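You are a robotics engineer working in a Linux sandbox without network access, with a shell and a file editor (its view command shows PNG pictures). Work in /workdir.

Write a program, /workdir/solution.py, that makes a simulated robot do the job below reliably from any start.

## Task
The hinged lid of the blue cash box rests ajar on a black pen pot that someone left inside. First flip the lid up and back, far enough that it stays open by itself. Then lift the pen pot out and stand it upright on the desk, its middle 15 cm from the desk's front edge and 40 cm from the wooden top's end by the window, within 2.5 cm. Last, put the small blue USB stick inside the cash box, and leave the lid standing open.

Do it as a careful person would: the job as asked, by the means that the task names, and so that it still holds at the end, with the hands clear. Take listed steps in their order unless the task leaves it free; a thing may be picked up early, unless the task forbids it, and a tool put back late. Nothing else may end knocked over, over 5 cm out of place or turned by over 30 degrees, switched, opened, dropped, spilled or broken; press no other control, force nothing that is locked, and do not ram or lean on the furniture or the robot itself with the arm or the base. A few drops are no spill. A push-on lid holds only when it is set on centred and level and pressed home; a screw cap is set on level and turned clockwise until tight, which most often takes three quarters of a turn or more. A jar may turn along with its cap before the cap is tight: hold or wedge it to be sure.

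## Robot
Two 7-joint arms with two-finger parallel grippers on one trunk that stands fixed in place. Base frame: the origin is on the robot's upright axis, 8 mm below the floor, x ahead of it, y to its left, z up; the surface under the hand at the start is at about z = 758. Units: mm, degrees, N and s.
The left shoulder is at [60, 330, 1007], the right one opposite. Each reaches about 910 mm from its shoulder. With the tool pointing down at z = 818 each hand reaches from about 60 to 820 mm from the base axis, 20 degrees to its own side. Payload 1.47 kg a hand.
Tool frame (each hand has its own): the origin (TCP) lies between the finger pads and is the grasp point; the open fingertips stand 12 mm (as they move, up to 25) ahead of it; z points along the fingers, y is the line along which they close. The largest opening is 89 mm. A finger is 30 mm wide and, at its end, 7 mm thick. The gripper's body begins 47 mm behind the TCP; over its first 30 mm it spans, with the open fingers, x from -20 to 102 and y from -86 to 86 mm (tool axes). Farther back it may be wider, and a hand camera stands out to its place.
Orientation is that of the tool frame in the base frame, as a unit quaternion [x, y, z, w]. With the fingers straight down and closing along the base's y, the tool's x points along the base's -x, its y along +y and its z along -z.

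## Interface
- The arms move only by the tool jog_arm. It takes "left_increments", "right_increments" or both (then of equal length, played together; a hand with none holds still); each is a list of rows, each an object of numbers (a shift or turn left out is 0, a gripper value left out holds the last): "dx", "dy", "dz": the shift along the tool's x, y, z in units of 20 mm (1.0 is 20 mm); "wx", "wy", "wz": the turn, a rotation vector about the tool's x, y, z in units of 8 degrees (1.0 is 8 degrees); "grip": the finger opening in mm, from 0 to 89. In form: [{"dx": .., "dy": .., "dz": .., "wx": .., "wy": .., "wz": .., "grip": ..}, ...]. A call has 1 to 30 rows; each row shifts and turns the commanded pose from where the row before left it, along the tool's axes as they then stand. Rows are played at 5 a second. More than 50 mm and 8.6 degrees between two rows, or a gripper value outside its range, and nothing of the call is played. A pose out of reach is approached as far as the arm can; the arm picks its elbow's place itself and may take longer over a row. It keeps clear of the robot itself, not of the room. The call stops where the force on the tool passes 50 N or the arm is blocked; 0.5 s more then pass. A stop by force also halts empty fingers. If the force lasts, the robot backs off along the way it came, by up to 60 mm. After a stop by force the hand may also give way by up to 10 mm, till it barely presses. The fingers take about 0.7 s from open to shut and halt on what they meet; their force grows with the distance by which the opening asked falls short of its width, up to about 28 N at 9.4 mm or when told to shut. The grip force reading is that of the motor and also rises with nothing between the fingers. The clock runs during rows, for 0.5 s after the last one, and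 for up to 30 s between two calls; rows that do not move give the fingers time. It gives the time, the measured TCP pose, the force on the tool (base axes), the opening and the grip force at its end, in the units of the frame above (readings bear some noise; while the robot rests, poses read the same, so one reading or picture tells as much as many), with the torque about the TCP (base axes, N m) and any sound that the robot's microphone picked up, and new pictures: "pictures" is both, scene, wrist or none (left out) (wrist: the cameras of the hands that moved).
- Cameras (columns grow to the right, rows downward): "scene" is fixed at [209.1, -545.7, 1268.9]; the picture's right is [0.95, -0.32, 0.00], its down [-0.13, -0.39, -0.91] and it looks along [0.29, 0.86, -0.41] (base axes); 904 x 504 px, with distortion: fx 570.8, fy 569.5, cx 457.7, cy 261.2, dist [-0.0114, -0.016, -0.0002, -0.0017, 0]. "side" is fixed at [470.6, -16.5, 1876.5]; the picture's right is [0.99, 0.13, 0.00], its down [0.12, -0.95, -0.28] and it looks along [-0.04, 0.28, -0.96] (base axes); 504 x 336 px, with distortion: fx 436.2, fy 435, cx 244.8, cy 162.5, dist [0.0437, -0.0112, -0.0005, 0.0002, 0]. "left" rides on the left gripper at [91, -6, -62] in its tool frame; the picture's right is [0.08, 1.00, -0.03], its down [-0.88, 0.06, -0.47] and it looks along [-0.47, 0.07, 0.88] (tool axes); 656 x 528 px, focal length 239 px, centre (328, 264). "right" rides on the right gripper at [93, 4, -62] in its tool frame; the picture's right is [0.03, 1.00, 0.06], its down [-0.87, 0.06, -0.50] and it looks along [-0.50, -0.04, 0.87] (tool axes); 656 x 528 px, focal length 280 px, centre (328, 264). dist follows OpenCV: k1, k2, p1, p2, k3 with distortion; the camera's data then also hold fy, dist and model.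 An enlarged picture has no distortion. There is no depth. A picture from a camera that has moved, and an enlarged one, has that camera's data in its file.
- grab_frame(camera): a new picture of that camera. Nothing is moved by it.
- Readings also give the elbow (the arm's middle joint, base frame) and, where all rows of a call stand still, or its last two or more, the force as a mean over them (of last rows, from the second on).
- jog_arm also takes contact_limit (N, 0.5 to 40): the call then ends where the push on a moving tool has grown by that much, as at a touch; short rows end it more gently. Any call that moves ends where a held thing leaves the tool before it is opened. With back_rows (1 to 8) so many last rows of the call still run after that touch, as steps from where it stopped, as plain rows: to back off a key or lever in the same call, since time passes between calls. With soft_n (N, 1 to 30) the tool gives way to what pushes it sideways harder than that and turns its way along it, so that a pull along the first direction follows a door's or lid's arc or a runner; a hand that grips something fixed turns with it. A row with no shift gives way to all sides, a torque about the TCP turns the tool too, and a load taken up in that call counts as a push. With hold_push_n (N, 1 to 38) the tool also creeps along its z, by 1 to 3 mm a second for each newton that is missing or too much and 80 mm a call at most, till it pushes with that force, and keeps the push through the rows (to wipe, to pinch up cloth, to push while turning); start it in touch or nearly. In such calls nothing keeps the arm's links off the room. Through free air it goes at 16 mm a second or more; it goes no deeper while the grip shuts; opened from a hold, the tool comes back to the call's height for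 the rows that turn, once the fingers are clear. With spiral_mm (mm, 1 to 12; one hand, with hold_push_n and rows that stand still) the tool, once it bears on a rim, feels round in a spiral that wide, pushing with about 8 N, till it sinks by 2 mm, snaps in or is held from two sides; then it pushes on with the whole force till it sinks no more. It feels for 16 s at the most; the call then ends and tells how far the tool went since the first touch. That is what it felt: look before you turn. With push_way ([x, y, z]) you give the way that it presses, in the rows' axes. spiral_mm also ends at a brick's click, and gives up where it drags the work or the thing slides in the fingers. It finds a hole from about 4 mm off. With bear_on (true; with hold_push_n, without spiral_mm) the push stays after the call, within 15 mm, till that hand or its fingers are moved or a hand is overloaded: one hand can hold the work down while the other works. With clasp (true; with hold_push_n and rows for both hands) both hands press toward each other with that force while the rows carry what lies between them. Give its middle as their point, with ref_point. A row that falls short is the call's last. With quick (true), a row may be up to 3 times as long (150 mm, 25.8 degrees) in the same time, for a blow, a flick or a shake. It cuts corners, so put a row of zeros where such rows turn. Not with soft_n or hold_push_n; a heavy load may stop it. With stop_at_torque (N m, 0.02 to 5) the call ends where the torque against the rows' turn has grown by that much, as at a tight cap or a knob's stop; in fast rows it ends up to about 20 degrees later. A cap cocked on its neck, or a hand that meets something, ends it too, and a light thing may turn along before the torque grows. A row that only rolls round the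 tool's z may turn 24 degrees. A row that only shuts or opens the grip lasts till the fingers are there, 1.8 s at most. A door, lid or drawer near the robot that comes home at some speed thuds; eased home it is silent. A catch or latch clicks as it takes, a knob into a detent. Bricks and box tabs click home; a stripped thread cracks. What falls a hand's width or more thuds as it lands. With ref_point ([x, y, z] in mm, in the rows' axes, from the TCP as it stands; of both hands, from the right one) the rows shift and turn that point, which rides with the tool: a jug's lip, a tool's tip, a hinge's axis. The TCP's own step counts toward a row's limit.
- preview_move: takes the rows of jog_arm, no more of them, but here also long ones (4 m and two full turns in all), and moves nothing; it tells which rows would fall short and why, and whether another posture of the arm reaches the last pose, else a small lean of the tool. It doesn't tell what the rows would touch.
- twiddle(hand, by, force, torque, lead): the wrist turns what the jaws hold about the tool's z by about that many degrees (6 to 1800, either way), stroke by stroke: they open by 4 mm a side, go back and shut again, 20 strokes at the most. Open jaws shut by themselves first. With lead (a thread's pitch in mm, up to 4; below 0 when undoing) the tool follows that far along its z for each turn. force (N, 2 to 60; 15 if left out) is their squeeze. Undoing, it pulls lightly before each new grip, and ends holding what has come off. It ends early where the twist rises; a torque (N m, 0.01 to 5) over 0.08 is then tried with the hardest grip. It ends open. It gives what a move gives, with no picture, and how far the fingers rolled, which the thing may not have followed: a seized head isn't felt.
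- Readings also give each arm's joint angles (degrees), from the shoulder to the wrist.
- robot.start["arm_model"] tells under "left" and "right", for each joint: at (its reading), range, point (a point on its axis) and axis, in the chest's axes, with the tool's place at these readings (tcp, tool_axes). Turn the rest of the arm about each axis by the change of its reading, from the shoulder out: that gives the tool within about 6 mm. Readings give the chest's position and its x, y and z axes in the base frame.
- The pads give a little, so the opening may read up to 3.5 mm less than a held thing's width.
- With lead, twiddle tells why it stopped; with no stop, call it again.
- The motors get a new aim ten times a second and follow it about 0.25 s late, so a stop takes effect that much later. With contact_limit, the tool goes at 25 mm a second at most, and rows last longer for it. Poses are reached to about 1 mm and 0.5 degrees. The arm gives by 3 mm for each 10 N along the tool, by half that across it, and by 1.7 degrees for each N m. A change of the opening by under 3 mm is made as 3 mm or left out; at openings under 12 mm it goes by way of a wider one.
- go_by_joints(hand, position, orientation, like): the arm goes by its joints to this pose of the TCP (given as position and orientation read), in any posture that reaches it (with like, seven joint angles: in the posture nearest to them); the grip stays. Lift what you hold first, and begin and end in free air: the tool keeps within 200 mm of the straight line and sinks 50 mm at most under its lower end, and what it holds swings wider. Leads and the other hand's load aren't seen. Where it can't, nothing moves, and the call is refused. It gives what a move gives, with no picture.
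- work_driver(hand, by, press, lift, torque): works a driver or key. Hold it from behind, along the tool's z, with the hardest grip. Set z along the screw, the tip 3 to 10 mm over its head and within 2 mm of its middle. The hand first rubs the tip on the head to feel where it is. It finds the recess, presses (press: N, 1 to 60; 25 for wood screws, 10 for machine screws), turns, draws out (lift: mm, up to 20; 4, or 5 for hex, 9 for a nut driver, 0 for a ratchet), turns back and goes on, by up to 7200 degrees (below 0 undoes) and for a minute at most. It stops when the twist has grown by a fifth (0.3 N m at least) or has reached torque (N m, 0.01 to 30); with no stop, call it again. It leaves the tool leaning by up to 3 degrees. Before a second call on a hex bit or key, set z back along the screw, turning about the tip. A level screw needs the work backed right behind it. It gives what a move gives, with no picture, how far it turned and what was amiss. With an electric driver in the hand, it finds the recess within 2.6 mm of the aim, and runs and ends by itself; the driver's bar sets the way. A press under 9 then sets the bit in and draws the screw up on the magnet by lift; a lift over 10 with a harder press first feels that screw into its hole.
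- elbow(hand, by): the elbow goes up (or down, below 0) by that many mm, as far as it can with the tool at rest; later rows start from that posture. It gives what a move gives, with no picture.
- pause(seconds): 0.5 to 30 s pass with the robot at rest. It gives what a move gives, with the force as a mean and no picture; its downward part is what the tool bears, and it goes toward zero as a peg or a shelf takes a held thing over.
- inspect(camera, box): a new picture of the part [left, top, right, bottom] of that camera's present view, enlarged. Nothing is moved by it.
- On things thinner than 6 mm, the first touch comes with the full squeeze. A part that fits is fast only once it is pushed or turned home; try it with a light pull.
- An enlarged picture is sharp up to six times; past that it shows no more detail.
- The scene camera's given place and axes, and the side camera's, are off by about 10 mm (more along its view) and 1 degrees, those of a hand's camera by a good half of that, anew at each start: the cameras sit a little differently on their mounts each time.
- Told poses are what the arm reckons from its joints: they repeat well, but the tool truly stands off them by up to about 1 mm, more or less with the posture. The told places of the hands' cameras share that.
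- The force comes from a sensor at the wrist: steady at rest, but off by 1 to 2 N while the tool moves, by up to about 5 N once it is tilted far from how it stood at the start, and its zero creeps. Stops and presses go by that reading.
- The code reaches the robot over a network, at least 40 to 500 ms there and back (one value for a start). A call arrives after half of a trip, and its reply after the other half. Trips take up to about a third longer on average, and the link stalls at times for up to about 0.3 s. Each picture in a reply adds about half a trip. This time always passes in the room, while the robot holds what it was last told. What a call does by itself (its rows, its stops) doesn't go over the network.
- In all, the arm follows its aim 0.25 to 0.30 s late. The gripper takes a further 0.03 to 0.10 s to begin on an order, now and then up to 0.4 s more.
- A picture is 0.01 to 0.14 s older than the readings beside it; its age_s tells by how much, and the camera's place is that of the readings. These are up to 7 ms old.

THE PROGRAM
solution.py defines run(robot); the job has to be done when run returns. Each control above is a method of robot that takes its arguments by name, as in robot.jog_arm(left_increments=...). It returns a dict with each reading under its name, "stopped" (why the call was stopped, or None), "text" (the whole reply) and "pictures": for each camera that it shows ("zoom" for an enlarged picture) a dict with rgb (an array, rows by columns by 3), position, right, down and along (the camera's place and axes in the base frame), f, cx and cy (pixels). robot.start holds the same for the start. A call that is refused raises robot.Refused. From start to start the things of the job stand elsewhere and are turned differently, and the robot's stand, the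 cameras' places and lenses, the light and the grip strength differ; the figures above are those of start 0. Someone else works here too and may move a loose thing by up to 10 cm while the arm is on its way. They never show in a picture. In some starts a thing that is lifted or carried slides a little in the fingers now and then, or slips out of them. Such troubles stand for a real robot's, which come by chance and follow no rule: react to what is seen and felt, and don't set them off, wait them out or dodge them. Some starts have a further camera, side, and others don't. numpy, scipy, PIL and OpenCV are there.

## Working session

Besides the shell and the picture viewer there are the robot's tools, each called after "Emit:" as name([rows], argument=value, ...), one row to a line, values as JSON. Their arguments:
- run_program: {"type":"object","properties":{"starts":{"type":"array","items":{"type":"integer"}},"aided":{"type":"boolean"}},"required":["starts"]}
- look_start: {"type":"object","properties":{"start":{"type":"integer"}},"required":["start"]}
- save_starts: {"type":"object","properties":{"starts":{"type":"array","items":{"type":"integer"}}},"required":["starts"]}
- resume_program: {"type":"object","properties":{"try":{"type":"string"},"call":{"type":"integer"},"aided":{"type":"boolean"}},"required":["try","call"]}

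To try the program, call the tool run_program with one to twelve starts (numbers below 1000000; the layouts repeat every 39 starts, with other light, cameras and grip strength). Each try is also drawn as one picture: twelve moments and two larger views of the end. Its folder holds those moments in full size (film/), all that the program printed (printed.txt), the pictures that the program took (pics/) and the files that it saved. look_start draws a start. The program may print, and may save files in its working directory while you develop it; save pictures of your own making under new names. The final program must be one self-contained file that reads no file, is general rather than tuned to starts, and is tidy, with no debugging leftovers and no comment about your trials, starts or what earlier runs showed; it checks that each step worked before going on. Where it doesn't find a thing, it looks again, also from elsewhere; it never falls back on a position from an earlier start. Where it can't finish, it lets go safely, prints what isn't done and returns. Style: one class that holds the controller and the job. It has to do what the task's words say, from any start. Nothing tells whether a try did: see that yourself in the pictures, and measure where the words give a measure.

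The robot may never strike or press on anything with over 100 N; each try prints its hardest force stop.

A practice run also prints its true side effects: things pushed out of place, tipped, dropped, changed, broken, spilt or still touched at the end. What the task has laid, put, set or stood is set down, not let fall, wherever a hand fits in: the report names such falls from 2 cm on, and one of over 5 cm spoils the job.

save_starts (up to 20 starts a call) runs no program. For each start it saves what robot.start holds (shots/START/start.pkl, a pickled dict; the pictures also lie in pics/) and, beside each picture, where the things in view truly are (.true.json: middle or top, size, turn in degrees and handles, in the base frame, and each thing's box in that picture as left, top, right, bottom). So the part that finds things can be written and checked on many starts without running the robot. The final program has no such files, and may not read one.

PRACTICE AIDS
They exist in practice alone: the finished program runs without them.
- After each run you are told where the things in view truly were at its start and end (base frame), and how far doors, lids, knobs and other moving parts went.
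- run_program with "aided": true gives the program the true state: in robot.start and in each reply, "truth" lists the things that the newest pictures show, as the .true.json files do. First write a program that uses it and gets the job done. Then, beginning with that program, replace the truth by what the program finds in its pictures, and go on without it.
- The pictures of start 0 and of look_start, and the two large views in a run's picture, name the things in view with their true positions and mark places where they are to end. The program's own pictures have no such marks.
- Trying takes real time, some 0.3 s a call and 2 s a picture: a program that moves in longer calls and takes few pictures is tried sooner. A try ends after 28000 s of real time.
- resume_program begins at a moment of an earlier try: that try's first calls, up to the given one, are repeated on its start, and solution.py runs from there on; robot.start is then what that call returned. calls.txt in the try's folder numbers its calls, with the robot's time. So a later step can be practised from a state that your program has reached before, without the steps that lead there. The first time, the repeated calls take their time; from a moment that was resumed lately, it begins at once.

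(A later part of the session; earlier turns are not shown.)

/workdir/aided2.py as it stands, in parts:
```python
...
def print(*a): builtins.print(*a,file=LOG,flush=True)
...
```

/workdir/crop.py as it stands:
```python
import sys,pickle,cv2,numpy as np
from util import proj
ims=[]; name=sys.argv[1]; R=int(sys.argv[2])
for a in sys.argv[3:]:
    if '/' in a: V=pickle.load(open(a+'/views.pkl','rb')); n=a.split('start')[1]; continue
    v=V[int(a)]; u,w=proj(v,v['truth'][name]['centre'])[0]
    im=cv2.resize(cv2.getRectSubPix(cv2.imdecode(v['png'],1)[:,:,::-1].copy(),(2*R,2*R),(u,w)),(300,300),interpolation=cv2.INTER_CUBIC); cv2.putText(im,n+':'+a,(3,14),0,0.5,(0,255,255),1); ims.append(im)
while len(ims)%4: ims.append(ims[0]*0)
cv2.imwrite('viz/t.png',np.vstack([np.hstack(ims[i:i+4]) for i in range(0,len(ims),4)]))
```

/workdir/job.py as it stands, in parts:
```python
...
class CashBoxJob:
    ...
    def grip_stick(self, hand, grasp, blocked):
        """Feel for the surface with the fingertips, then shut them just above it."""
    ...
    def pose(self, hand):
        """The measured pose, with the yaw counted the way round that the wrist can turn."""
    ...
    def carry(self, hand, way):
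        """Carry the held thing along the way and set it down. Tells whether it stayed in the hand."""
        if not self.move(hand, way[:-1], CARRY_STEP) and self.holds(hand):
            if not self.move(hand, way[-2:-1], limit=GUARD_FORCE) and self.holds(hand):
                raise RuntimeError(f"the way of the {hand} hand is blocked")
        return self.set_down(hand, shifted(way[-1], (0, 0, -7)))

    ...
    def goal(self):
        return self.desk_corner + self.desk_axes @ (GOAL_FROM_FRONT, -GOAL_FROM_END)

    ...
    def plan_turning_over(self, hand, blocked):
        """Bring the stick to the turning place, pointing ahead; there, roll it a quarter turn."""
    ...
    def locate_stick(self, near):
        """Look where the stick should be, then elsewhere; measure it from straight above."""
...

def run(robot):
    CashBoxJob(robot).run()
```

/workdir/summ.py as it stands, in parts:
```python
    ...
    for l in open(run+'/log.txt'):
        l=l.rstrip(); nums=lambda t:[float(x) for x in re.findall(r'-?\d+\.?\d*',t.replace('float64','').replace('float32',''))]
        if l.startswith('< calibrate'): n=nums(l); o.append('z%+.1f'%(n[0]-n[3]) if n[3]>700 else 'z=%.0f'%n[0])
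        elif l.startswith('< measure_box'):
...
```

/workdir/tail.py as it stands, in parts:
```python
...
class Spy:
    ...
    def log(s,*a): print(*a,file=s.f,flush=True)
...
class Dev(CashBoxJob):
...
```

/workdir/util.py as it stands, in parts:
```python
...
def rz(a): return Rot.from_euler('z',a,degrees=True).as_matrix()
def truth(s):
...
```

```bash
cd /workdir && cp job.py job_v2.py && python3 summ.py runs/016_*; cat runs/016_start31/log.txt | sed -n '/> stow_stick/,/< stow_stick/p' | cut -c1-260
```

```text
2 : #25ELBOW z+1.3 box(-1,0,14) goal(-1,2) stick(1,-2,-1)168/9 swing_lid box(0,0,106) pot(-1,1,0,-1)67 grip_pot+ #55t set_down+ pot(0,-0,3,-7)77 stick(0,-1,-0)190/6/11 stow[36,0,0,0] #74t grip_stick+ #78t set_down+ box(0,0,106) stick(3,-0,-1)28/237/24 box(0,0,106) stick(3,-1,-0)28/238/22 pot(0,0,2,-2)77 | ez 1250.0 J4 163.0 F 1
24 : #12ELBOW z-2.2 box(0,1,17) goal(-1,5) stick(1,-0,-2)142/5 swing_lid box(2,1,106) pot(1,1,1,-1)65 grip_pot+ #55t set_down+ pot(-1,1,2,-5)79 stick(1,-1,-0)164/0/10 stow[36,0,0,0] #75t grip_stick+ #78SLIP set_down-FAIL stick(2,-1,-1)186/46/13 stow[36,0,0,0] #91t grip_stick+ #94SLIP set_down-FAIL stick(2,-0,-0)193/45/13 stow[36,0,0,0] #107t grip_stick+ #111t #112t set_down+ box(1,0,106) stick(3,-2,0)53/255/21 box(1,0,106) stick(3,-2,-0)56/251/19 pot(-0,1,2,-5)79 | ez 1227.0 J4 160.0 F 1
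26 : #25ELBOW z+1.3 box(0,-1,14) goal(1,2) stick(2,-3,-0)204/3 swing_lid #38ELBOW box(-1,0,105) pot(1,1,1,-2)70 grip_pot+ #56t set_down+ #60ELBOW pot(2,-1,1,-1)78 #67ELBOW stick(-0,-1,0)235/0/9 stow[36,0,0,0] #77t grip_stick+ #81t #82t set_down+ box(-1,0,105) stick(0,-0,-0)58/213/27 box(-1,0,105) stick(1,-0,-2)59/208/26 pot(1,-1,2,-3)78 | ez 1211.0 J4 152.0 F 1
28 : #12ELBOW #27ELBOW z+1.1 box(-1,-1,18) goal(2,-2) stick(-1,-1,2)189/0 swing_lid #40ELBOW box(1,-1,106) pot(0,0,2,-2)67 grip_pot+ #57t set_down+ pot(1,-2,2,-0)77 #68ELBOW stick(-1,0,-0)229/0/22 stow[36,0,0,0] #78t grip_stick+ #82t set_down+ box(-0,-0,105) stick(1,2,-3)91/214/23 box(0,-0,105) stick(1,1,-3)64/215/22 pot(1,-0,2,-0)75 | ez 1210.0 J4 150.0 F 1
29 : #12ELBOW z+0.4 box(-0,-1,17) goal(0,0) stick(0,1,2)161/2 swing_lid box(1,-0,106) pot(2,0,-0,1)63 grip_pot+ #55t set_down+ pot(1,0,2,-5)79 stick(-0,-0,0)202/8/16 stow[36,0,0,0] #75t grip_stick-FAIL stick(-0,0,-1)179/9/16 stick(-0,0,-1)197/0/16 stow[36,0,0,0] #95t grip_stick+ #99t set_down+ box(0,-1,105) stick(1,-1,-2)62/231/21 box(0,-1,105) stick(1,-1,-3)72/233/20 pot(0,-1,2,-2)78 | ez 1227.0 J4 168.0 F 1
30 : #25ELBOW z+1.9 box(-1,-1,16) goal(1,-0) stick(0,2,-0)158/3 swing_lid box(-0,-1,106) pot(1,0,0,-1)65 grip_pot+ #55t set_down+ pot(1,0,2,-2)79 stick(-0,0,-1)200/0/18 stow[36,0,0,0] #74t grip_stick+ #78t set_down+ box(-1,-1,106) stick(1,-1,-3)85/253/22 box(-0,-1,106) stick(1,-1,-2)69/261/21 pot(0,-1,2,-2)80 | ez 1253.0 J4 167.0 F 1
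31 : #25ELBOW z-2.0 box(-2,1,20) goal(-3,5) stick(-2,-0,0)194/7 swing_lid #38ELBOW box(-0,-0,106) pot(-1,1,2,-2)71 grip_pot+ #55SLIP set_down-FAIL pot(1,3,2,-4)70 grip_pot+ #69t #70t set_down+ pot(-0,-1,3,-3)78 stick(-1,-1,0)232/16/26 stow[36,0,0,0] #89t grip_stick-FAIL stick(-0,-1,1)261/12/23 stick(0,-1,1)250/55/27 stow[36,0,0,0] #109t grip_stick+ #113t set_down+ box(-1,-0,106) stick(1,-1,-0)47/215/31 box(-1,-0,106) stick(1,-1,-2)45/193/29 pot(-0,0,3,-8)77 | ez 1222.0 J4 174.0 F 3
32 : #25ELBOW z-0.1 box(-2,0,19) goal(-4,0) stick(0,-1,-0)182/8 swing_lid #38ELBOW box(0,0,106) pot(-3,-2,2,-2)67 grip_pot+ #56t set_down+ pot(0,-1,3,-5)77 stick(1,-1,1)199/0/16 stow[36,0,0,0] #75t grip_stick+ #79t set_down+ box(-0,0,105) stick(2,-1,1)39/211/24 box(-0,0,106) stick(2,-1,2)43/225/23 pot(-1,-2,3,-8)77 | ez 1174.0 J4 147.0 F 2
33 : #12ELBOW #26ELBOW z+0.7 box(-1,-0,13) goal(-1,1) stick(-2,1,-2)204/4 swing_lid #39ELBOW box(-0,-0,106) pot(1,1,0,-1)60 grip_pot+ #57t set_down+ pot(0,-1,2,1)81 stick(-0,1,-0)229/0/16 stow[36,0,0,0] #77t grip_stick-FAIL stick(-1,1,-1)239/0/12 stick(-0,1,-0)245/0/16 stow[36,0,0,0] #97t grip_stick+ #101t set_down+ box(0,0,105) stick(0,2,-3)102/247/24 box(0,-0,105) stick(-0,2,-4)79/246/23 pot(1,-1,2,-2)81 | ez 1176.0 J4 154.0 F 2
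5 : #25ELBOW z+1.4 box(-2,-0,18) goal(-1,2) stick(0,1,-0)203/0 swing_lid #38ELBOW box(-0,0,106) pot(-1,2,0,-3)65 grip_pot-FAIL pot(1,1,0,-3)62 grip_pot+ #68t set_down+ pot(-0,1,2,-2)79 stick(1,1,-0)198/33/12 stowE[82,0,0,-8] #87t grip_stick+ #91t set_down+ box(0,-0,105) stick(2,2,-2)81/231/17 box(-0,0,106) stick(1,2,-2)79/238/19 pot(-1,0,2,-2)78 | ez 1213.0 J4 170.0 F 1
> stow_stick
 #79 j r 6  t 164.2 [ 286.3 -260.  1021.9] F [ 0.   0.8 -0.5] w 88.9 J [  45  -53  -19  147  -15   85 -110] ez 1222  
 #80 j r 3  t 165.6 [ 286.7 -260.3 1021.8] F [-0.2  0.  -0.4] w 88.9 J [  45  -53  -19  147  -15   85 -110] ez 1222  
  view 18 right [ 286.7 -260.3 1021.8  -35.2    0.1    0.1]
 #82 j r 10  t 168.9 [ 296.4 -290.9 1022.1] F [-0.5 -0.1 -0.4] w 88.9 J [ 20 -49  -7 147  -5  82 -49] ez 1237  
 #83 j r 3  t 170.3 [ 296.3 -290.8 1022.2] F [-0.3  0.2 -0.1] w 88.9 J [ 20 -49  -7 147  -5  82 -49] ez 1237  
  view 19 right [ 296.3 -290.8 1022.2 -114.7    0.1    0.1]
> detect_stick
< detect_stick {'place': [295.65, -261.14], 'yaw': 66.15, 'inside': np.False_, 'label_up': np.True_, 'score': [2.319999933242798, 0.1599999964237213, 0.25999999046325684]} ERR [-0.6 -0.7  0.2] cpu 2.1
> plan_stowing
 #85 preview every row is in reach
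< plan_stowing {'endwise': False, 'opening': 36, 'pitch': 0, 'roll': 0, 'offset': np.int64(0), 'width': 18, 'key': (False, 0, 0, 0), 'cost': 1.59, 'pose': [295.65, -261.14, 766.22, -113.85, 0.0, 0.0]} ERR  cpu 0.1
> grip_stick
 #86 j r 7  t 175.5 [ 296.2 -261.6  835.7] F [-0.3  0.  -0.3] w 88.9 J [ 21 -34  -6 171  -5  43 -46] ez 1279  
 #87 j r 1  t 177.1 [ 296.1 -261.5  836. ] F [-0.3  0.1  0. ] w 35.5 J [ 21 -34  -6 171  -5  43 -46] ez 1278  
 #88 j r 2 6 t 180.4 [ 294.8 -261.1  773.5] F [-0.5  0.  -0.1] w 35.5 J [ 22 -18  -7 174  -5  24 -46] ez 1302  
 #89 j r 7 3 t 182.3 [ 295.4 -260.9  768.3] F [-0.7  0.4  0.3] w 35.9 J [ 22 -16  -7 174  -5  22 -46] ez 1303 stopped in row 6 (right hand): the force on the tool changed by as much as was asked; the commanded pose now lies on the row's line, as far along as t
 #90 j r 1  t 183.3 [ 296.3 -260.8  769. ] F [-0.6 -0.1 -0.2] w 35.5 J [ 22 -16  -7 174  -5  22 -47] ez 1303  
 #91 j r 2  t 185.0 [ 296.2 -260.8  769. ] F [-0.4  0.3  0. ] w 0.0 J [ 21 -17  -7 174  -5  22 -46] ez 1303  
 #92 j r 4  t 186.6 [ 294.8 -261.1  836.5] F [-0.5  0.2  0. ] w 0.0 J [ 21 -35  -6 171  -5  44 -46] ez 1277  
< grip_stick False ERR  cpu 0.0
 #93 j r 16  t 190.7 [ 287.4 -260.9 1022. ] F [-0.5  0.3 -0.1] w 0.0 J [  44  -53  -19  146  -14   85 -111] ez 1224  
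 #94 j r 3  t 192.7 [ 287.5 -260.9 1022.1] F [-0.6  0.1  0.1] w 88.9 J [  44  -53  -19  146  -14   85 -111] ez 1224  
  view 20 right [ 287.5 -260.9 1022.1  -34.8    0.3    0. ]
 #96 j r 11  t 196.2 [ 295.5 -291.3 1022. ] F [-0.5  0.1  0.1] w 88.9 J [ 19 -49  -6 147  -5  83 -50] ez 1238  
 #97 j r 3  t 197.7 [ 295.3 -291.2 1021.9] F [-0.2  0.1 -0.3] w 88.9 J [ 19 -49  -6 147  -5  83 -50] ez 1238  
  view 21 right [ 295.3 -291.2 1021.9 -115.    -0.2    0.3]
> detect_stick
< detect_stick {'place': [372.07, -202.56], 'yaw': 66.99, 'inside': np.False_, 'label_up': np.True_, 'score': [2.609999895095825, 0.11999999731779099, 0.23000000417232513]} ERR [-0. -1.  1.] cpu 1.9
 #99 j r 11  t 203.1 [ 362.4 -202.5 1022.2] F [-0.8  0.3 -0.2] w 88.9 J [  44  -31  -17  135  -10   75 -113] ez 1284  
 #100 j r 3  t 204.5 [ 362.2 -202.8 1022.2] F [-0.7  0.1  0. ] w 88.9 J [  44  -31  -17  135  -10   75 -113] ez 1283  
  view 22 right [ 362.2 -202.8 1022.2  -35.    -0.2   -0.3]
 #102 j r 11  t 208.0 [ 372.1 -232.9 1022.3] F [-0.6 -0.1  0. ] w 88.9 J [ 25 -30  -7 135  -3  74 -44] ez 1287  
 #103 j r 3  t 209.4 [ 371.9 -232.9 1022.3] F [-0.7  0.4 -0.3] w 88.9 J [ 25 -30  -7 135  -3  74 -44] ez 1287  
  view 23 right [ 371.9 -232.9 1022.3 -115.2    0.2    0.1]
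> detect_stick
< detect_stick {'place': [372.15, -203.2], 'yaw': 67.3, 'inside': np.False_, 'label_up': np.True_, 'score': [2.5, 0.550000011920929, 0.27000001072883606]} ERR [ 0.5 -0.7  1.3] cpu 1.9
> plan_stowing
 #105 preview every row is in reach
< plan_stowing {'endwise': False, 'opening': 36, 'pitch': 0, 'roll': 0, 'offset': np.int64(0), 'width': 18, 'key': (False, 0, 0, 0), 'cost': 1.51, 'pose': [372.15, -203.2, 766.22, -112.7, 0.0, 0.0]} ERR  cpu 0.1
> grip_stick
 #106 j r 7  t 214.4 [ 371.3 -202.9  835.8] F [-0.6  0.4 -0.1] w 88.9 J [ 27 -12  -5 154  -2  38 -44] ez 1304  
 #107 j r 1  t 216.0 [ 372.3 -203.1  836.7] F [-0.9  0.2 -0.3] w 35.9 J [ 27 -12  -5 154  -2  38 -44] ez 1304  
 #108 j r 2 6 t 219.4 [ 372.1 -203.5  774.1] F [-0.9  0.1 -0.2] w 35.9 J [ 27  -1  -5 157   0  24 -45] ez 1301  
 #109 j r 7 3 t 221.2 [ 372.4 -203.7  768.2] F [-0.7 -0.3  1.1] w 35.9 J [ 27   0  -5 156   0  23 -45] ez 1299 stopped in row 5 (right hand): the force on the tool changed by as much as was asked; the commanded pose now lies on the row's line, as far along as 
 #110 j r 1  t 222.2 [ 372.3 -202.5  769.6] F [-0.7  0.2  0.1] w 35.9 J [ 27   0  -5 156   0  23 -45] ez 1300  
 #111 j r 2  t 223.6 [ 372.3 -202.4  769.6] F [-0.5  0.3 -0.2] w 17.9 J [ 27   0  -5 156   0  23 -45] ez 1300  
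< grip_stick True ERR  cpu 0.0
> carry
 #112 j r 18  t 228.1 [408.9  45.1 782.2] F [-0.4  0.1  0.1] w 17.9 J [ 40  24   7 118  -4  38 -34] ez 1253  
> set_down
 #113 j r 10 3 t 230.5 [409.5  45.4 773.7] F [-0.6  0.   0.6] w 17.9 J [ 40  25   7 119  -5  36 -34] ez 1250 stopped in row 8 (right hand): the force on the tool changed by as much as was asked; the commanded pose now lies on the row's line, as far along as th
 #114 j r 2  t 231.9 [409.5  45.4 773.7] F [-0.6  0.1 -0.2] w 37.8 J [ 40  25   7 119  -5  36 -34] ez 1250  
 #115 j r 5  t 233.8 [409.1  45.2 823.6] F [-0.8  0.3 -0.4] w 37.8 J [ 40  19   8 118  -4  43 -35] ez 1267  
< set_down True ERR  cpu 0.0
< carry True ERR  cpu 0.0
 #116 j r 14  t 237.4 [ 399.6   45.3 1022.5] F [-0.5  0.1  0.1] w 37.8 J [ 35   6  13 101  -1  74 -96] ez 1293  
 #117 j r 3  t 239.3 [ 399.9   45.3 1022.4] F [-0.5  0.3  0. ] w 88.5 J [ 35   6  13 101  -1  74 -96] ez 1293  
  view 24 right [ 399.9   45.3 1022.4  -35.3   -0.1    0.4]
 #119 j r 11  t 242.8 [ 409.4   14.9 1021.9] F [-0.7 -0.2  0. ] w 88.5 J [ 35   2  10 105  -1  72 -20] ez 1298  
 #120 j r 3  t 244.2 [ 409.4   15.3 1021.6] F [-0.6  0.1  0. ] w 88.5 J [ 35   2  10 105  -1  72 -20] ez 1298  
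  view 25 right [ 409.4   15.3 1021.6 -114.7   -0.1   -0.2]
> measure_box
< measure_box True ERR (array([505.2,  55.8,  -5.6, 105.9,   1. ]), array([-0.8, -0.2]), 105.0) cpu 0.1
> detect_stick
< detect_stick {'place': [407.66, 44.27], 'yaw': 84.53, 'inside': np.True_, 'label_up': np.True_, 'score': [0.4699999988079071, 2.1500000953674316, 0.3100000023841858]} ERR [ 0.8 -1.3 -0.5] cpu 2.0
< stow_stick None ERR  cpu 8.5
```

```bash
cd /workdir && cat runs/016_start31/log.txt | sed -n '/> move_pot/,/< move_pot/p' | cut -c1-300; cat runs/016_start24/log.txt | grep -B2 -A6 'left the tool' | cut -c1-330;  cat runs/016_start5/log.txt | sed -n '/> move_pot/,/< move_pot/p' | cut -c1-200 | head -32
```

```text
> move_pot
 #44 j r 13  t 93.0 [ 400.3 -381.2 1082.2] F [-0.3 -0.6 -0.5] w 88.9 J [  37  -33  -33  122  -17   86 -101] ez 1277  
 #45 j l 14  t 96.8 [ 410.8   63.9 1023.3] F [0.4 0.1 0.1] w 88.9 J [   7   -8   28  116    4   72 -112] ez 1304  
 #46 j l 3  t 98.2 [ 410.7   64.5 1023.1] F [0.5 0.1 0.3] w 88.9 J [   7   -8   28  116    4   72 -112] ez 1304  
  view 12 left [ 410.7   64.5 1023.1   34.8   -0.2    0.2]
 #48 j l 11  t 101.7 [ 421.7   93.7 1022.5] F [ 0.7 -0.6  0.1] w 88.9 J [  0 -10  30 118   6  71 -36] ez 1303  
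 #49 j l 3  t 103.1 [ 421.9   93.9 1022.7] F [ 0.8 -0.5 -0.1] w 88.9 J [  0 -10  30 118   6  72 -36] ez 1303  
  view 13 left [ 421.9   93.9 1022.7  115.3   -0.2   -0. ]
> detect_pot
< detect_pot {'place': [382.74, 69.97], 'radius': 40.0, 'rim_z': 849.96, 'score': np.float32(0.7090049)} ERR [-1.3  1.   1.5 -2. ] cpu 1.1
> grip_pot
 #51 j l 8  t 107.1 [346.9  73.6 896.6] F [0.6 0.  0.1] w 88.9 J [  7 -13  34 140   9  51 -61] ez 1302  
 #52 j l 1  t 108.7 [346.7  73.8 896.8] F [ 0.5 -0.1 -0.5] w 35.9 J [  7 -13  34 141  10  50 -62] ez 1302  
 #53 j l 2 6 t 111.5 [346.4  73.8 847.1] F [ 0.4 -0.2  0.2] w 35.9 J [  6  -6  36 144   5  41 -58] ez 1303  
 #54 j l 2  t 113.2 [347.2  73.8 847.4] F [ 2.9 -0.6  0.1] w 6.6 J [  6  -6  36 144   5  41 -57] ez 1303  
< grip_pot True ERR  cpu 0.0
> carry_pot
> carry
 #55 j l 21  t 115.0 [349.8  95.5 922.1] F [-0.2 -0.2 -0.4] w 0.0 J [  5 -18  33 140  12  56 -66] ez 1299 stopped in row 6 (left hand): the held thing left the tool; the commanded pose is now the measured one 
> set_down
 #56 j l 2  t 116.6 [349.7  95.8 921.8] F [ 0.1 -0.1 -0.4] w 19.9 J [  5 -18  33 140  12  56 -66] ez 1299  
 #57 j l 5  t 118.4 [350.2  95.7 971.7] F [ 0.3 -0.1 -0.4] w 19.9 J [  5 -22  30 135  12  65 -67] ez 1296  
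< set_down False ERR  cpu 0.0
< carry False ERR  cpu 0.0
< carry_pot [386.5  92.1] ERR  cpu 0.0
 #58 j l 9  t 121.1 [ 376.6   92.  1022.1] F [ 0.1 -0.3  0.1] w 19.9 J [  13  -17   21  124    6   72 -114] ez 1301  
 #59 j l 3  t 123.1 [ 376.4   91.6 1022.3] F [ 0.2 -0.1 -0.3] w 88.9 J [  13  -17   21  124    6   72 -114] ez 1301  
  view 14 left [ 376.4   91.6 1022.3   34.9    0.1    0. ]
 #61 j l 11  t 126.6 [ 386.   121.8 1022. ] F [ 0.6 -0.2 -0.1] w 88.9 J [ -1 -21  29 126  10  73 -42] ez 1297  
 #62 j l 3  t 128.1 [ 386.1  121.8 1021.9] F [ 0.4 -0.3 -0.1] w 88.9 J [ -1 -21  29 126  10  73 -42] ez 1297  
  view 15 left [ 386.1  121.8 1021.9  114.9   -0.1   -0.1]
> detect_pot
< detect_pot {'place': [397.03, 69.63], 'radius': 40.0, 'rim_z': 847.46, 'score': np.float32(0.6993846)} ERR [ 1.   2.6  1.5 -4.5] cpu 1.1
> grip_pot
 #64 j l 8  t 132.0 [360.6  72.9 894.8] F [ 0.6 -0.1 -0.2] w 88.9 J [  7 -10  33 139   7  50 -60] ez 1303  
 #65 j l 1  t 133.6 [360.4  74.4 893.8] F [ 0.3 -0.2 -0.1] w 36.3 J [  7 -10  33 139   7  50 -61] ez 1303  
 #66 j l 2 6 t 136.4 [360.6  72.2 844.9] F [ 0.5 -0.5  0. ] w 36.3 J [  7  -3  34 142   3  41 -57] ez 1302  
 #67 j l 2  t 138.1 [360.7  72.2 845.1] F [ 0.5 -0.3  0.1] w 6.6 J [  7  -3  34 142   3  40 -57] ez 1302  
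< grip_pot True ERR  cpu 0.0
> carry_pot
> carry
 #68 j l 21  t 143.1 [393.8 373.2 864.5] F [ 0.5 -0.2 -1.4] w 6.6 J [ -10  -17    3  152    1   44 -104] ez 1303  
> set_down
 #69 j l 16 3 t 146.2 [394.3 373.1 847.4] F [ 0.2 -0.3 -0.1] w 6.6 J [ -10  -14    3  154    1   41 -104] ez 1304 stopped in row 12 (left hand): the force on the tool changed by as much as was asked; the commanded pose now lies on the row's line, as far along as the tool got 
 #70 j l 7 3 t 147.6 [394.1 373.1 847.4] F [-0.1 -0.2  0.3] w 6.6 J [ -10  -14    3  154    1   41 -104] ez 1304 stopped in row 3 (left hand): the force on the tool changed by as much as was asked; the commanded pose now lies on the row's line, as far along as the tool got 
 #71 j l 2  t 149.0 [394.2 373.1 847.4] F [ 0.2 -0.5  0. ] w 26.1 J [ -10  -14    3  154    1   41 -104] ez 1304  
 #72 j l 5  t 150.9 [394.  373.3 897.1] F [ 0.3 -0.3 -0.2] w 26.1 J [ -10  -21    2  150    1   51 -104] ez 1300  
< set_down True ERR  cpu 0.0
< carry True ERR  cpu 0.0
< carry_pot [430.3 369.7] ERR  cpu 0.0
 #73 j l 11  t 153.9 [ 420.9  369.1 1022.3] F [ 0.5 -0.4  0.1] w 26.1 J [   1  -22   -6  130   -3   73 -149] ez 1298  
 #74 j l 3  t 155.8 [ 420.5  368.8 1022.1] F [ 0.4 -0.4 -0.2] w 88.9 J [   1  -22   -6  130   -3   73 -149] ez 1298  
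  view 16 left [ 420.5  368.8 1022.1   34.9    0.2    0.1]
 #76 j l 11  t 159.3 [ 431.   399.9 1022.1] F [ 0.3 -0.3 -0.1] w 88.9 J [-13 -19   2 127   1  72 -76] ez 1301  
 #77 j l 3  t 160.7 [ 431.   399.9 1022.1] F [ 0.2 -0.4 -0.1] w 88.9 J [-13 -19   2 127   1  72 -77] ez 1301  
  view 17 left [ 431.   399.9 1022.1  114.9   -0.2    0.3]
> detect_pot
< detect_pot {'place': [428.83, 368.23], 'radius': 41.5, 'rim_z': 844.96, 'score': np.float32(0.779304)} ERR [-0.2 -0.8  3.  -3. ] cpu 1.0
< move_pot None ERR  cpu 3.4
< grip_stick True ERR  cpu 0.0
> carry
 #78 j r 27  t 158.4 [ 406.3 -231.8  855.6] F [ 0.2 -0.2 -0.6] w 0.0 J [ 26 -11 -10 149  -3  42 -73] ez 1304 stopped in row 17 (right hand): the held thing left the tool; the commanded pose is now the measured one 
> set_down
 #79 j r 2  t 159.8 [ 405.9 -231.9  855.9] F [ 0.4 -0.2 -0.1] w 20.0 J [ 26 -11 -10 149  -3  42 -74] ez 1304  
 #80 j r 5  t 161.5 [ 406.  -232.   905.4] F [ 0.3 -0.3 -0.4] w 20.0 J [ 26 -17 -10 145  -4  52 -73] ez 1302  
< set_down False ERR  cpu 0.0
< carry False ERR  cpu 0.0
 #81 j r 11  t 164.5 [ 396.6 -231.9 1036.9] F [ 0.6  0.1 -0.1] w 20.0 J [  35  -26  -15  130   -7   76 -122] ez 1292  
--
< grip_stick True ERR  cpu 0.0
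> carry
 #94 j r 19  t 187.0 [ 381.3 -248.4  855.1] F [ 0.1 -0.4  0.2] w 0.0 J [ 23 -17  -9 154  -4  42 -75] ez 1303 stopped in row 6 (right hand): the held thing left the tool; the commanded pose is now the measured one 
> set_down
 #95 j r 2  t 188.4 [ 381.3 -247.9  855.2] F [ 0.3 -0.2 -0.3] w 20.0 J [ 23 -17  -9 154  -4  42 -75] ez 1303  
 #96 j r 5  t 190.2 [ 381.  -249.2  905.2] F [ 0.3 -0.2 -0.2] w 20.0 J [ 23 -23  -9 150  -5  53 -75] ez 1297  
< set_down False ERR  cpu 0.0
< carry False ERR  cpu 0.0
 #97 j r 11  t 193.2 [ 370.6 -248.4 1036.9] F [ 0.3 -0.1 -0.2] w 20.0 J [  34  -32  -15  134   -8   78 -122] ez 1281  
> move_pot
 #44 j r 12  t 86.1 [ 398.5 -381.  1095.1] F [-0.7  0.2  0.3] w 88.7 J [  31  -31  -29  120  -14   88 -104] ez 1282  
 #45 j l 14  t 89.8 [ 367.9   61.1 1035.3] F [-0.1 -0.6  0.5] w 88.7 J [   8  -16   30  120    8   74 -112] ez 1301  
 #46 j l 3  t 91.1 [ 368.    61.4 1035.3] F [-0.1 -0.8  0.4] w 88.7 J [   7  -16   30  120    8   74 -112] ez 1301  
  view 12 left [ 368.    61.4 1035.3   34.8   -0.4    0.2]
 #48 j l 11  t 94.3 [ 380.3   91.6 1034.9] F [ 0.  -0.9  0.1] w 88.7 J [ -6 -20  37 121  12  75 -39] ez 1297  
 #49 j l 3  t 95.6 [ 380.3   91.7 1034.9] F [ 0.1 -0.7  0.2] w 88.7 J [ -6 -20  37 121  12  75 -39] ez 1297  
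  view 13 left [ 380.3   91.7 1034.9  114.9    0.2    0. ]
> detect_pot
< detect_pot {'place': [344.13, 61.67], 'radius': 40.0, 'rim_z': 854.91, 'score': np.float32(0.64521134)} ERR [-0.9  1.7  0.5 -3.1] cpu 1.0
> grip_pot
 #51 j l 7  t 98.9 [307.4  59.7 901.2] F [ 0.2 -0.6  0.1] w 88.7 J [  2 -21  44 143  17  53 -52] ez 1295  
 #52 j l 1  t 100.4 [308.5  59.4 901.6] F [ 0.1 -0.7  0.1] w 36.5 J [  2 -20  44 144  18  53 -53] ez 1295  
 #53 j l 2 6 t 103.1 [307.8  59.3 852.1] F [ 0.  -0.9  0. ] w 36.5 J [  1 -13  47 147  14  43 -50] ez 1301  
 #54 j l 2  t 104.5 [307.8  59.4 852. ] F [ 0.2 -1.1  0.3] w 0.0 J [  1 -13  47 147  14  43 -50] ez 1301  
 #55 j l 2  t 106.0 [307.8  59.4 852. ] F [ 0.1 -1.1  0.2] w 35.9 J [  1 -13  47 147  14  43 -50] ez 1301  
 #56 j l 3  t 107.3 [307.8  59.  902.1] F [ 0.1 -0.7  0.2] w 35.9 J [  2 -21  45 143  18  53 -53] ez 1294  
< grip_pot False ERR  cpu 0.0
 #57 j l 12  t 110.4 [ 333.9   61.  1034.7] F [ 0.1 -0.7  0.2] w 35.9 J [  13  -21   27  124   10   75 -110] ez 1297  
 #58 j l 3  t 112.6 [ 334.1   61.4 1034.5] F [ 0.2 -0.8  0.3] w 88.3 J [  13  -21   27  124   10   75 -109] ez 1297  
  view 14 left [ 334.1   61.4 1034.5   35.2   -0.1   -0. ]
 #60 j l 10  t 115.5 [ 344.4   91.9 1034.2] F [ 0.1 -0.8  0.4] w 88.3 J [ -5 -27  36 126  16  77 -40] ez 1287  
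 #61 j l 3  t 116.8 [ 344.5   91.5 1034.3] F [ 0.1 -0.9  0.4] w 88.3 J [ -4 -27  36 126  16  77 -40] ez 1287  
  view 15 left [ 344.5   91.5 1034.3  114.7   -0.     0.2]
> detect_pot
< detect_pot {'place': [380.13, 22.67], 'radius': 40.0, 'rim_z': 854.91, 'score': np.float32(0.61738914)} ERR [ 1.1  0.7  0.5 -3.1] cpu 1.0
> grip_pot
 #63 j l 7  t 120.3 [343.3  20.4 902. ] F [ 0.1 -0.6  0.6] w 88.3 J [  0  -7  47 133   6  52 -44] ez 1302  
 #64 j l 1  t 121.7 [344.4  20.4 902. ] F [ 0.  -0.7  0.3] w 35.5 J [  0  -7  47 133   6  51 -44] ez 1302  
 #65 j l 2 6 t 124.4 [343.5  20.8 851.8] F [-0.2 -1.   0.4] w 35.5 J [  0   1  48 137  -1  42 -38] ez 1299  
 #66 j l 2  t 125.7 [343.4  20.8 851.9] F [-0.3 -0.8  0.6] w 6.8 J [  0   1  48 137  -1  42 -38] ez 1299  
< grip_pot True ERR  cpu 0.0
```

View /workdir/runs/016_start31/film.png

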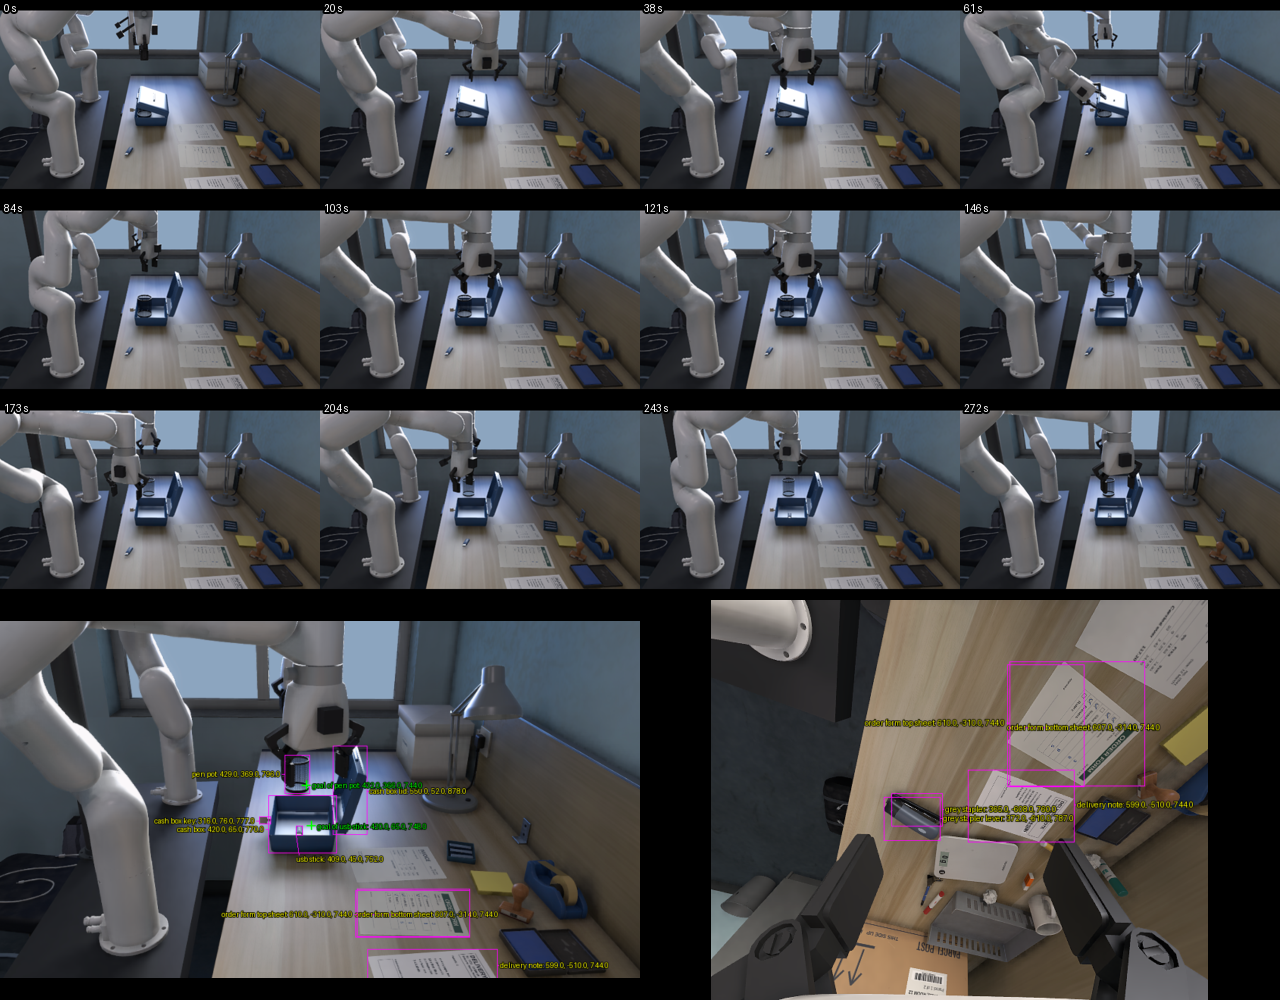

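```bash
cd /workdir && python3 - <<'E'
from util import *
T=truth(26); A=rz(T['dyaw'])[:2,:2]; print(T['dyaw'],T['goal'][:2]-A@[150,-400])
E
grep -n "#8[0-5] " runs/008_start26/log.txt | cut -c1-160; grep -n "calibrate" runs/008_start26/log.txt | cut -c1-300
cat > mk.py <<'E'
"""python3 mk.py RUN BODYFILE : dev solution that restores the survey's results of RUN and runs the body"""
import sys,re
from util import *
run=sys.argv[1]; s=int(run.split('start')[1]); T=truth(s); A=rz(T['dyaw'])[:2,:2]
nums=lambda t:[float(x) for x in re.findall(r'-?\d+\.?\d*',t.replace('float64','').replace('float32',''))]
box=None
for l in open(run+'/log.txt'):
    if l.startswith('< calibrate'): z=nums(l)[0]; m=nums(l.split("'left'")[1].split('cpu')[0])
    if l.startswith('< measure_box True') and (box is None or box[3]<90): box=nums(l.split('ERR')[1])[:5]
pre=f'''
def run(robot):
    Dev.V=[]; s=Dev(Spy(robot)); L=s.robot.log; T=s.robot.T
    s.desk_z={z}; s.box=np.array({box}); s.mounts=dict(left=np.array({m[:6]}),right=np.array({m[6:12]}))
    s.desk_axes=np.array({A.tolist()}); s.desk_corner=np.array({(T['goal'][:2]-A@[150,-400]).tolist()})
    s.pot=SimpleNamespace(place=s.goal(),radius=42,rim_z=s.desk_z+100,upright=True)
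    try:
'''+''.join('        '+l for l in open(sys.argv[2]))+'''
    except Exception: print(traceback.format_exc())
    pickle.dump(Dev.V,open('views.pkl','wb'))
'''
open('solution.py','w').write(open('job.py').read()+open('tail.py').read()+pre)
E
cat > b1.txt <<'E'
for i in range(6):
    s.locate_stick(s.stick.place if s.stick else s.pose('right')[:2])
    if s.stick.label_up: break
    plan=s.plan_turning_over('right',set())
    if plan is None: break
    s.grip_stick('right',plan,set()) and s.carry('right',plan.way)
E
python3 mk.py runs/008_start26 b1.txt; tail -18 solution.py
```

```text
3.0 [260.07669273 801.52119364]
121: #80 j r 3  t 154.8 [ 401.8  -59.1 1035.5] F [-0.3  0.1  0. ] w 88.8 J [-59  31 113 113 -29  81 -83] ez 1269  
123: #82 j r 11  t 157.8 [ 412.5  -90.2 1035.3] F [-0.1 -0.1  0.1] w 88.8 J [-78  21 122 116 -18  77 -15] ez 1290  
124: #83 j r 3  t 159.0 [ 412.6  -90.3 1035.4] F [ 0.1 -0.1  0.1] w 88.8 J [-78  21 122 116 -18  77 -15] ez 1290  
129: #85 preview every row is in reach
30:> calibrate
31:< calibrate None ERR (np.float64(755.3626153605562), [543.0, 562.0, 754.0], {'left': array([-1.2, -3.6, 11.8, -0.4,  0. ,  0.1]), 'right': array([-3.4, -7.1,  1.8, -0.1,  0.1, -0.1])}) cpu 1.2
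    try: Dev(Spy(robot)).run()
    finally: pickle.dump(Dev.V,open('views.pkl','wb'))

def run(robot):
    Dev.V=[]; s=Dev(Spy(robot)); L=s.robot.log; T=s.robot.T
    s.desk_z=755.3626153605562; s.box=np.array([541.2, 125.2, 1.0, 105.3, 1.0]); s.mounts=dict(left=np.array([-1.2, -3.6, 11.8, -0.4, 0.0, 0.1]),right=np.array([-3.4, -7.1, 1.8, -0.1, 0.1, -0.1]))
    s.desk_axes=np.array([[0.9986295347545738, -0.052335956242943835], [0.052335956242943835, 0.9986295347545738]]); s.desk_corner=np.array([260.0766927305573, 801.5211936420669])
    s.pot=SimpleNamespace(place=s.goal(),radius=42,rim_z=s.desk_z+100,upright=True)
    try:
        for i in range(6):
            s.locate_stick(s.stick.place if s.stick else s.pose('right')[:2])
            if s.stick.label_up: break
            plan=s.plan_turning_over('right',set())
            if plan is None: break
            s.grip_stick('right',plan,set()) and s.carry('right',plan.way)

    except Exception: print(traceback.format_exc())
    pickle.dump(Dev.V,open('views.pkl','wb'))
```

Emit:
resume_program(try="008_start26", call=83, aided=true)

```text
start 26: the program ran to its end; ended at 349 s after 99 calls; force stops 0; side effects: none; picture: runs/017_start26/film.png
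truly, at the start (base frame, mm): cash box lid middle [461.0, 124.0, 852.0], turned to 14.3 degrees (shut 0.0, open 105.0); pen pot middle [423.0, 123.0, 806.0], turned -89.0 degrees; left desk end top [543.0, 562.0, 754.0], turned -87.0 degrees; usb stick middle [492.0, -367.0, 759.0], turned 155.0 degrees; cash box key middle [350.0, 122.0, 787.0], turned to 0.0 degrees (shut 0.0, open 90.0); cash box middle [456.0, 124.0, 781.0], turned -89.0 degrees
truly, at the end (base frame, mm): cash box lid middle [586.0, 126.0, 889.0], turned to 105.0 degrees (shut 0.0, open 105.0); pen pot middle [431.0, 412.0, 802.0], turned -88.0 degrees; left desk end top [543.0, 562.0, 754.0], turned -87.0 degrees; usb stick middle [481.0, -183.0, 759.0], turned 179.0 degrees; cash box top [456.0, 124.0, 759.0], turned -89.0 degrees; order form bottom sheet middle [685.0, -241.0, 755.0], its own corners [[580.0, -167.0, 755.0], [580.0, -315.0, 755.0], [790.0, -315.0, 755.0], [790.0, -167.0, 755.0]], 100% lying open; order form top sheet middle [688.0, -237.0, 755.0], its own corners [[585.0, -161.0, 755.0], [581.0, -308.0, 755.0], [791.0, -314.0, 755.0], [795.0, -166.0, 755.0]], 100% lying open; invoice bottom sheet middle [682.0, -51.0, 755.0], its own corners [[569.0, 9.0, 755.0], [587.0, -138.0, 755.0], [795.0, -112.0, 755.0], [777.0, 35.0, 755.0]], 100% lying open; invoice top sheet middle [685.0, -47.0, 755.0], its own corners [[573.0, 16.0, 755.0], [587.0, -131.0, 755.0], [796.0, -111.0, 755.0], [782.0, 37.0, 755.0]], 100% lying open; grey stapler lever middle [484.0, -544.0, 798.0], turned to -0.0 degrees (shut 0.0, open 10.0); grey stapler magazine middle [474.0, -539.0, 786.0], turned to 0.0 degrees (shut 0.0, open 6.0); cash box key middle [350.0, 122.0, 787.0], turned to 0.0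 degrees (shut 0.0, open 90.0); grey stapler tray middle [488.0, -545.0, 781.0], slid to 0.2 (shut 0.0, open 82.0); cash box middle [456.0, 124.0, 781.0], turned -89.0 degrees; delivery note middle [702.0, -437.0, 755.0], its own corners [[588.0, -377.0, 755.0], [607.0, -524.0, 755.0], [816.0, -496.0, 755.0], [796.0, -350.0, 755.0]], 100% lying open; grey stapler middle [477.0, -541.0, 770.0], turned -111.0 degrees
truly, parts that move: cash box lid turns from 0 (shut) to 105 (open) degrees: 14.3 at the start, 14.3 to 105 on the way, 105 at the end; cash box key turns from 0 (shut) to 90 (open) degrees: 0 at the start, 0 to 0 on the way, 0 at the end; grey stapler lever turns from 0 (shut) to 10 (open) degrees: -0 at the start, -0 to -0 on the way, -0 at the end; grey stapler magazine turns from 0 (shut) to 6 (open) degrees: 0 at the start, 0 to 0 on the way, 0 at the end; grey stapler release button slides from 0 (shut) to 3 (open) mm: -0 at the start, -0 to -0 on the way, -0 at the end; grey stapler tray slides from 0 (shut) to 82 (open) mm: 0.2 at the start, 0.2 to 0.2 on the way, 0.2 at the end
```

```bash
cd /workdir && python3 summ.py runs/017_*; grep -A22 "< plan_turning" runs/017_start26/log.txt | cut -c1-230 | sed -n 24,48p; python3 crop.py 'usb stick' 35 runs/017_start26 2 3 4 5 6 7 8 9 10 11
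```

```text
26 : #2ELBOW stick(0,2,-0)200/58/0 turn[36,0,0,0] #12t grip_stick+ #15SLIP set_down-FAIL stick(2,1,-0)210/50/0 turn[36,0,0,0] #28t grip_stick+ #32t set_down+ stick(-1,-1,-2)228/37/3 stick(-1,-1,-1)201/14/0 turnE[82,55,0,-8] #51t grip_stick+ #55t set_down+ #59ELBOW stick(-0,-2,-1)277/29/0 turnE[82,55,0,-8] #69t grip_stick+ #73t set_down+ stick(-2,-1,-1)206/32/1 turnE[82,55,0,-8] #86t grip_stick+ #90t set_down+ #94ELBOW stick(0,-1,-1)235/31/10 | ez 1179.0 J4 137.0 F 2
--
< plan_turning_over {'endwise': False, 'opening': 36, 'pitch': 0, 'roll': 0, 'offset': np.int64(0), 'width': 18, 'key': (False, 0, 0, 0), 'cost': 0.24, 'pose': [439.83, -116.53, 779.62, -86.37, 0.0, 0.0]} ERR  cpu 0.1
> grip_stick
 #25 j r 10  t 205.1 [ 439.3 -117.4  849.4] F [-0.4 -0.2  0. ] w 88.8 J [ 29   3   1 134   0  42 -64] ez 1296  
 #26 j r 1  t 206.5 [ 440.3 -115.9  850. ] F [0.  0.3 0.1] w 35.5 J [ 29   4   1 133   0  43 -65] ez 1296  
 #27 j r 2 6 t 209.6 [ 440.2 -116.7  787.5] F [-0.1  0.2 -0.1] w 35.5 J [ 28  12   1 136  -1  32 -64] ez 1283  
 #28 j r 7 3 t 211.6 [ 440.1 -116.7  779.1] F [-0.4  0.2  0.6] w 35.5 J [ 32  13  -3 136   1  31 -65] ez 1280 stopped in row 7 (right hand): the force on the tool changed by as much as was asked; the commanded pose now lies on the
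 #29 j r 1  t 212.4 [ 439.2 -115.9  780.2] F [-0.3  0.3  0. ] w 35.5 J [ 32  13  -3 136   1  31 -65] ez 1281  
 #30 j r 2  t 213.8 [ 439.8 -116.7  780.3] F [-0.3  0.3  0.1] w 8.8 J [ 32  13  -3 136   1  31 -65] ez 1281  
< grip_stick True ERR  cpu 0.0
> carry
 #31 j r 14  t 217.3 [ 482.  -184.8  792.3] F [-0.2  0.4  0. ] w 8.8 J [ 34  13 -15 134   6  33  13] ez 1281  
> set_down
 #32 j r 10 3 t 219.6 [ 482.5 -185.8  780.2] F [-0.3  0.2  0.4] w 8.8 J [ 33  15 -14 134   7  32  12] ez 1277 stopped in row 9 (right hand): the force on the tool changed by as much as was asked; the commanded pose now lies on the
 #33 j r 2  t 220.8 [ 482.5 -185.8  780.2] F [-0.3  0.4  0. ] w 28.8 J [ 33  15 -14 134   7  32  12] ez 1277  
 #34 j r 5  t 222.5 [ 481.8 -185.9  829.9] F [-0.1  0.1 -0.1] w 28.8 J [ 34   8 -15 132   3  40  16] ez 1290  
< set_down True ERR  cpu 0.0
< carry True ERR  cpu 0.0
 #35 j r 25  t 228.1 [ 429.1 -117.9 1035.9] F [0.  0.  0.1] w 28.8 J [  49  -11  -17  117   -4   74 -112] ez 1304  
 #36 j r 3  t 229.7 [ 429.  -117.7 1035.7] F [-0.1 -0.2  0. ] w 88.8 J [  49  -11  -17  117   -3   74 -112] ez 1304  
  view 4 right [ 429.  -117.7 1035.7  -34.7    0.1   -0.1]
 #38 j r 11  t 232.7 [ 439.4 -147.2 1035.5] F [-0.3  0.4  0. ] w 88.8 J [ 39 -12 -12 118  -2  74 -37] ez 1304  
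 #39 j r 3  t 233.9 [ 439.4 -147.2 1035.5] F [-0.1  0.3  0.1] w 88.8 J [ 39 -12 -12 118  -2  74 -37] ez 1304  
  view 5 right [ 439.4 -147.2 1035.5 -115.     0.3    0. ]
--
```

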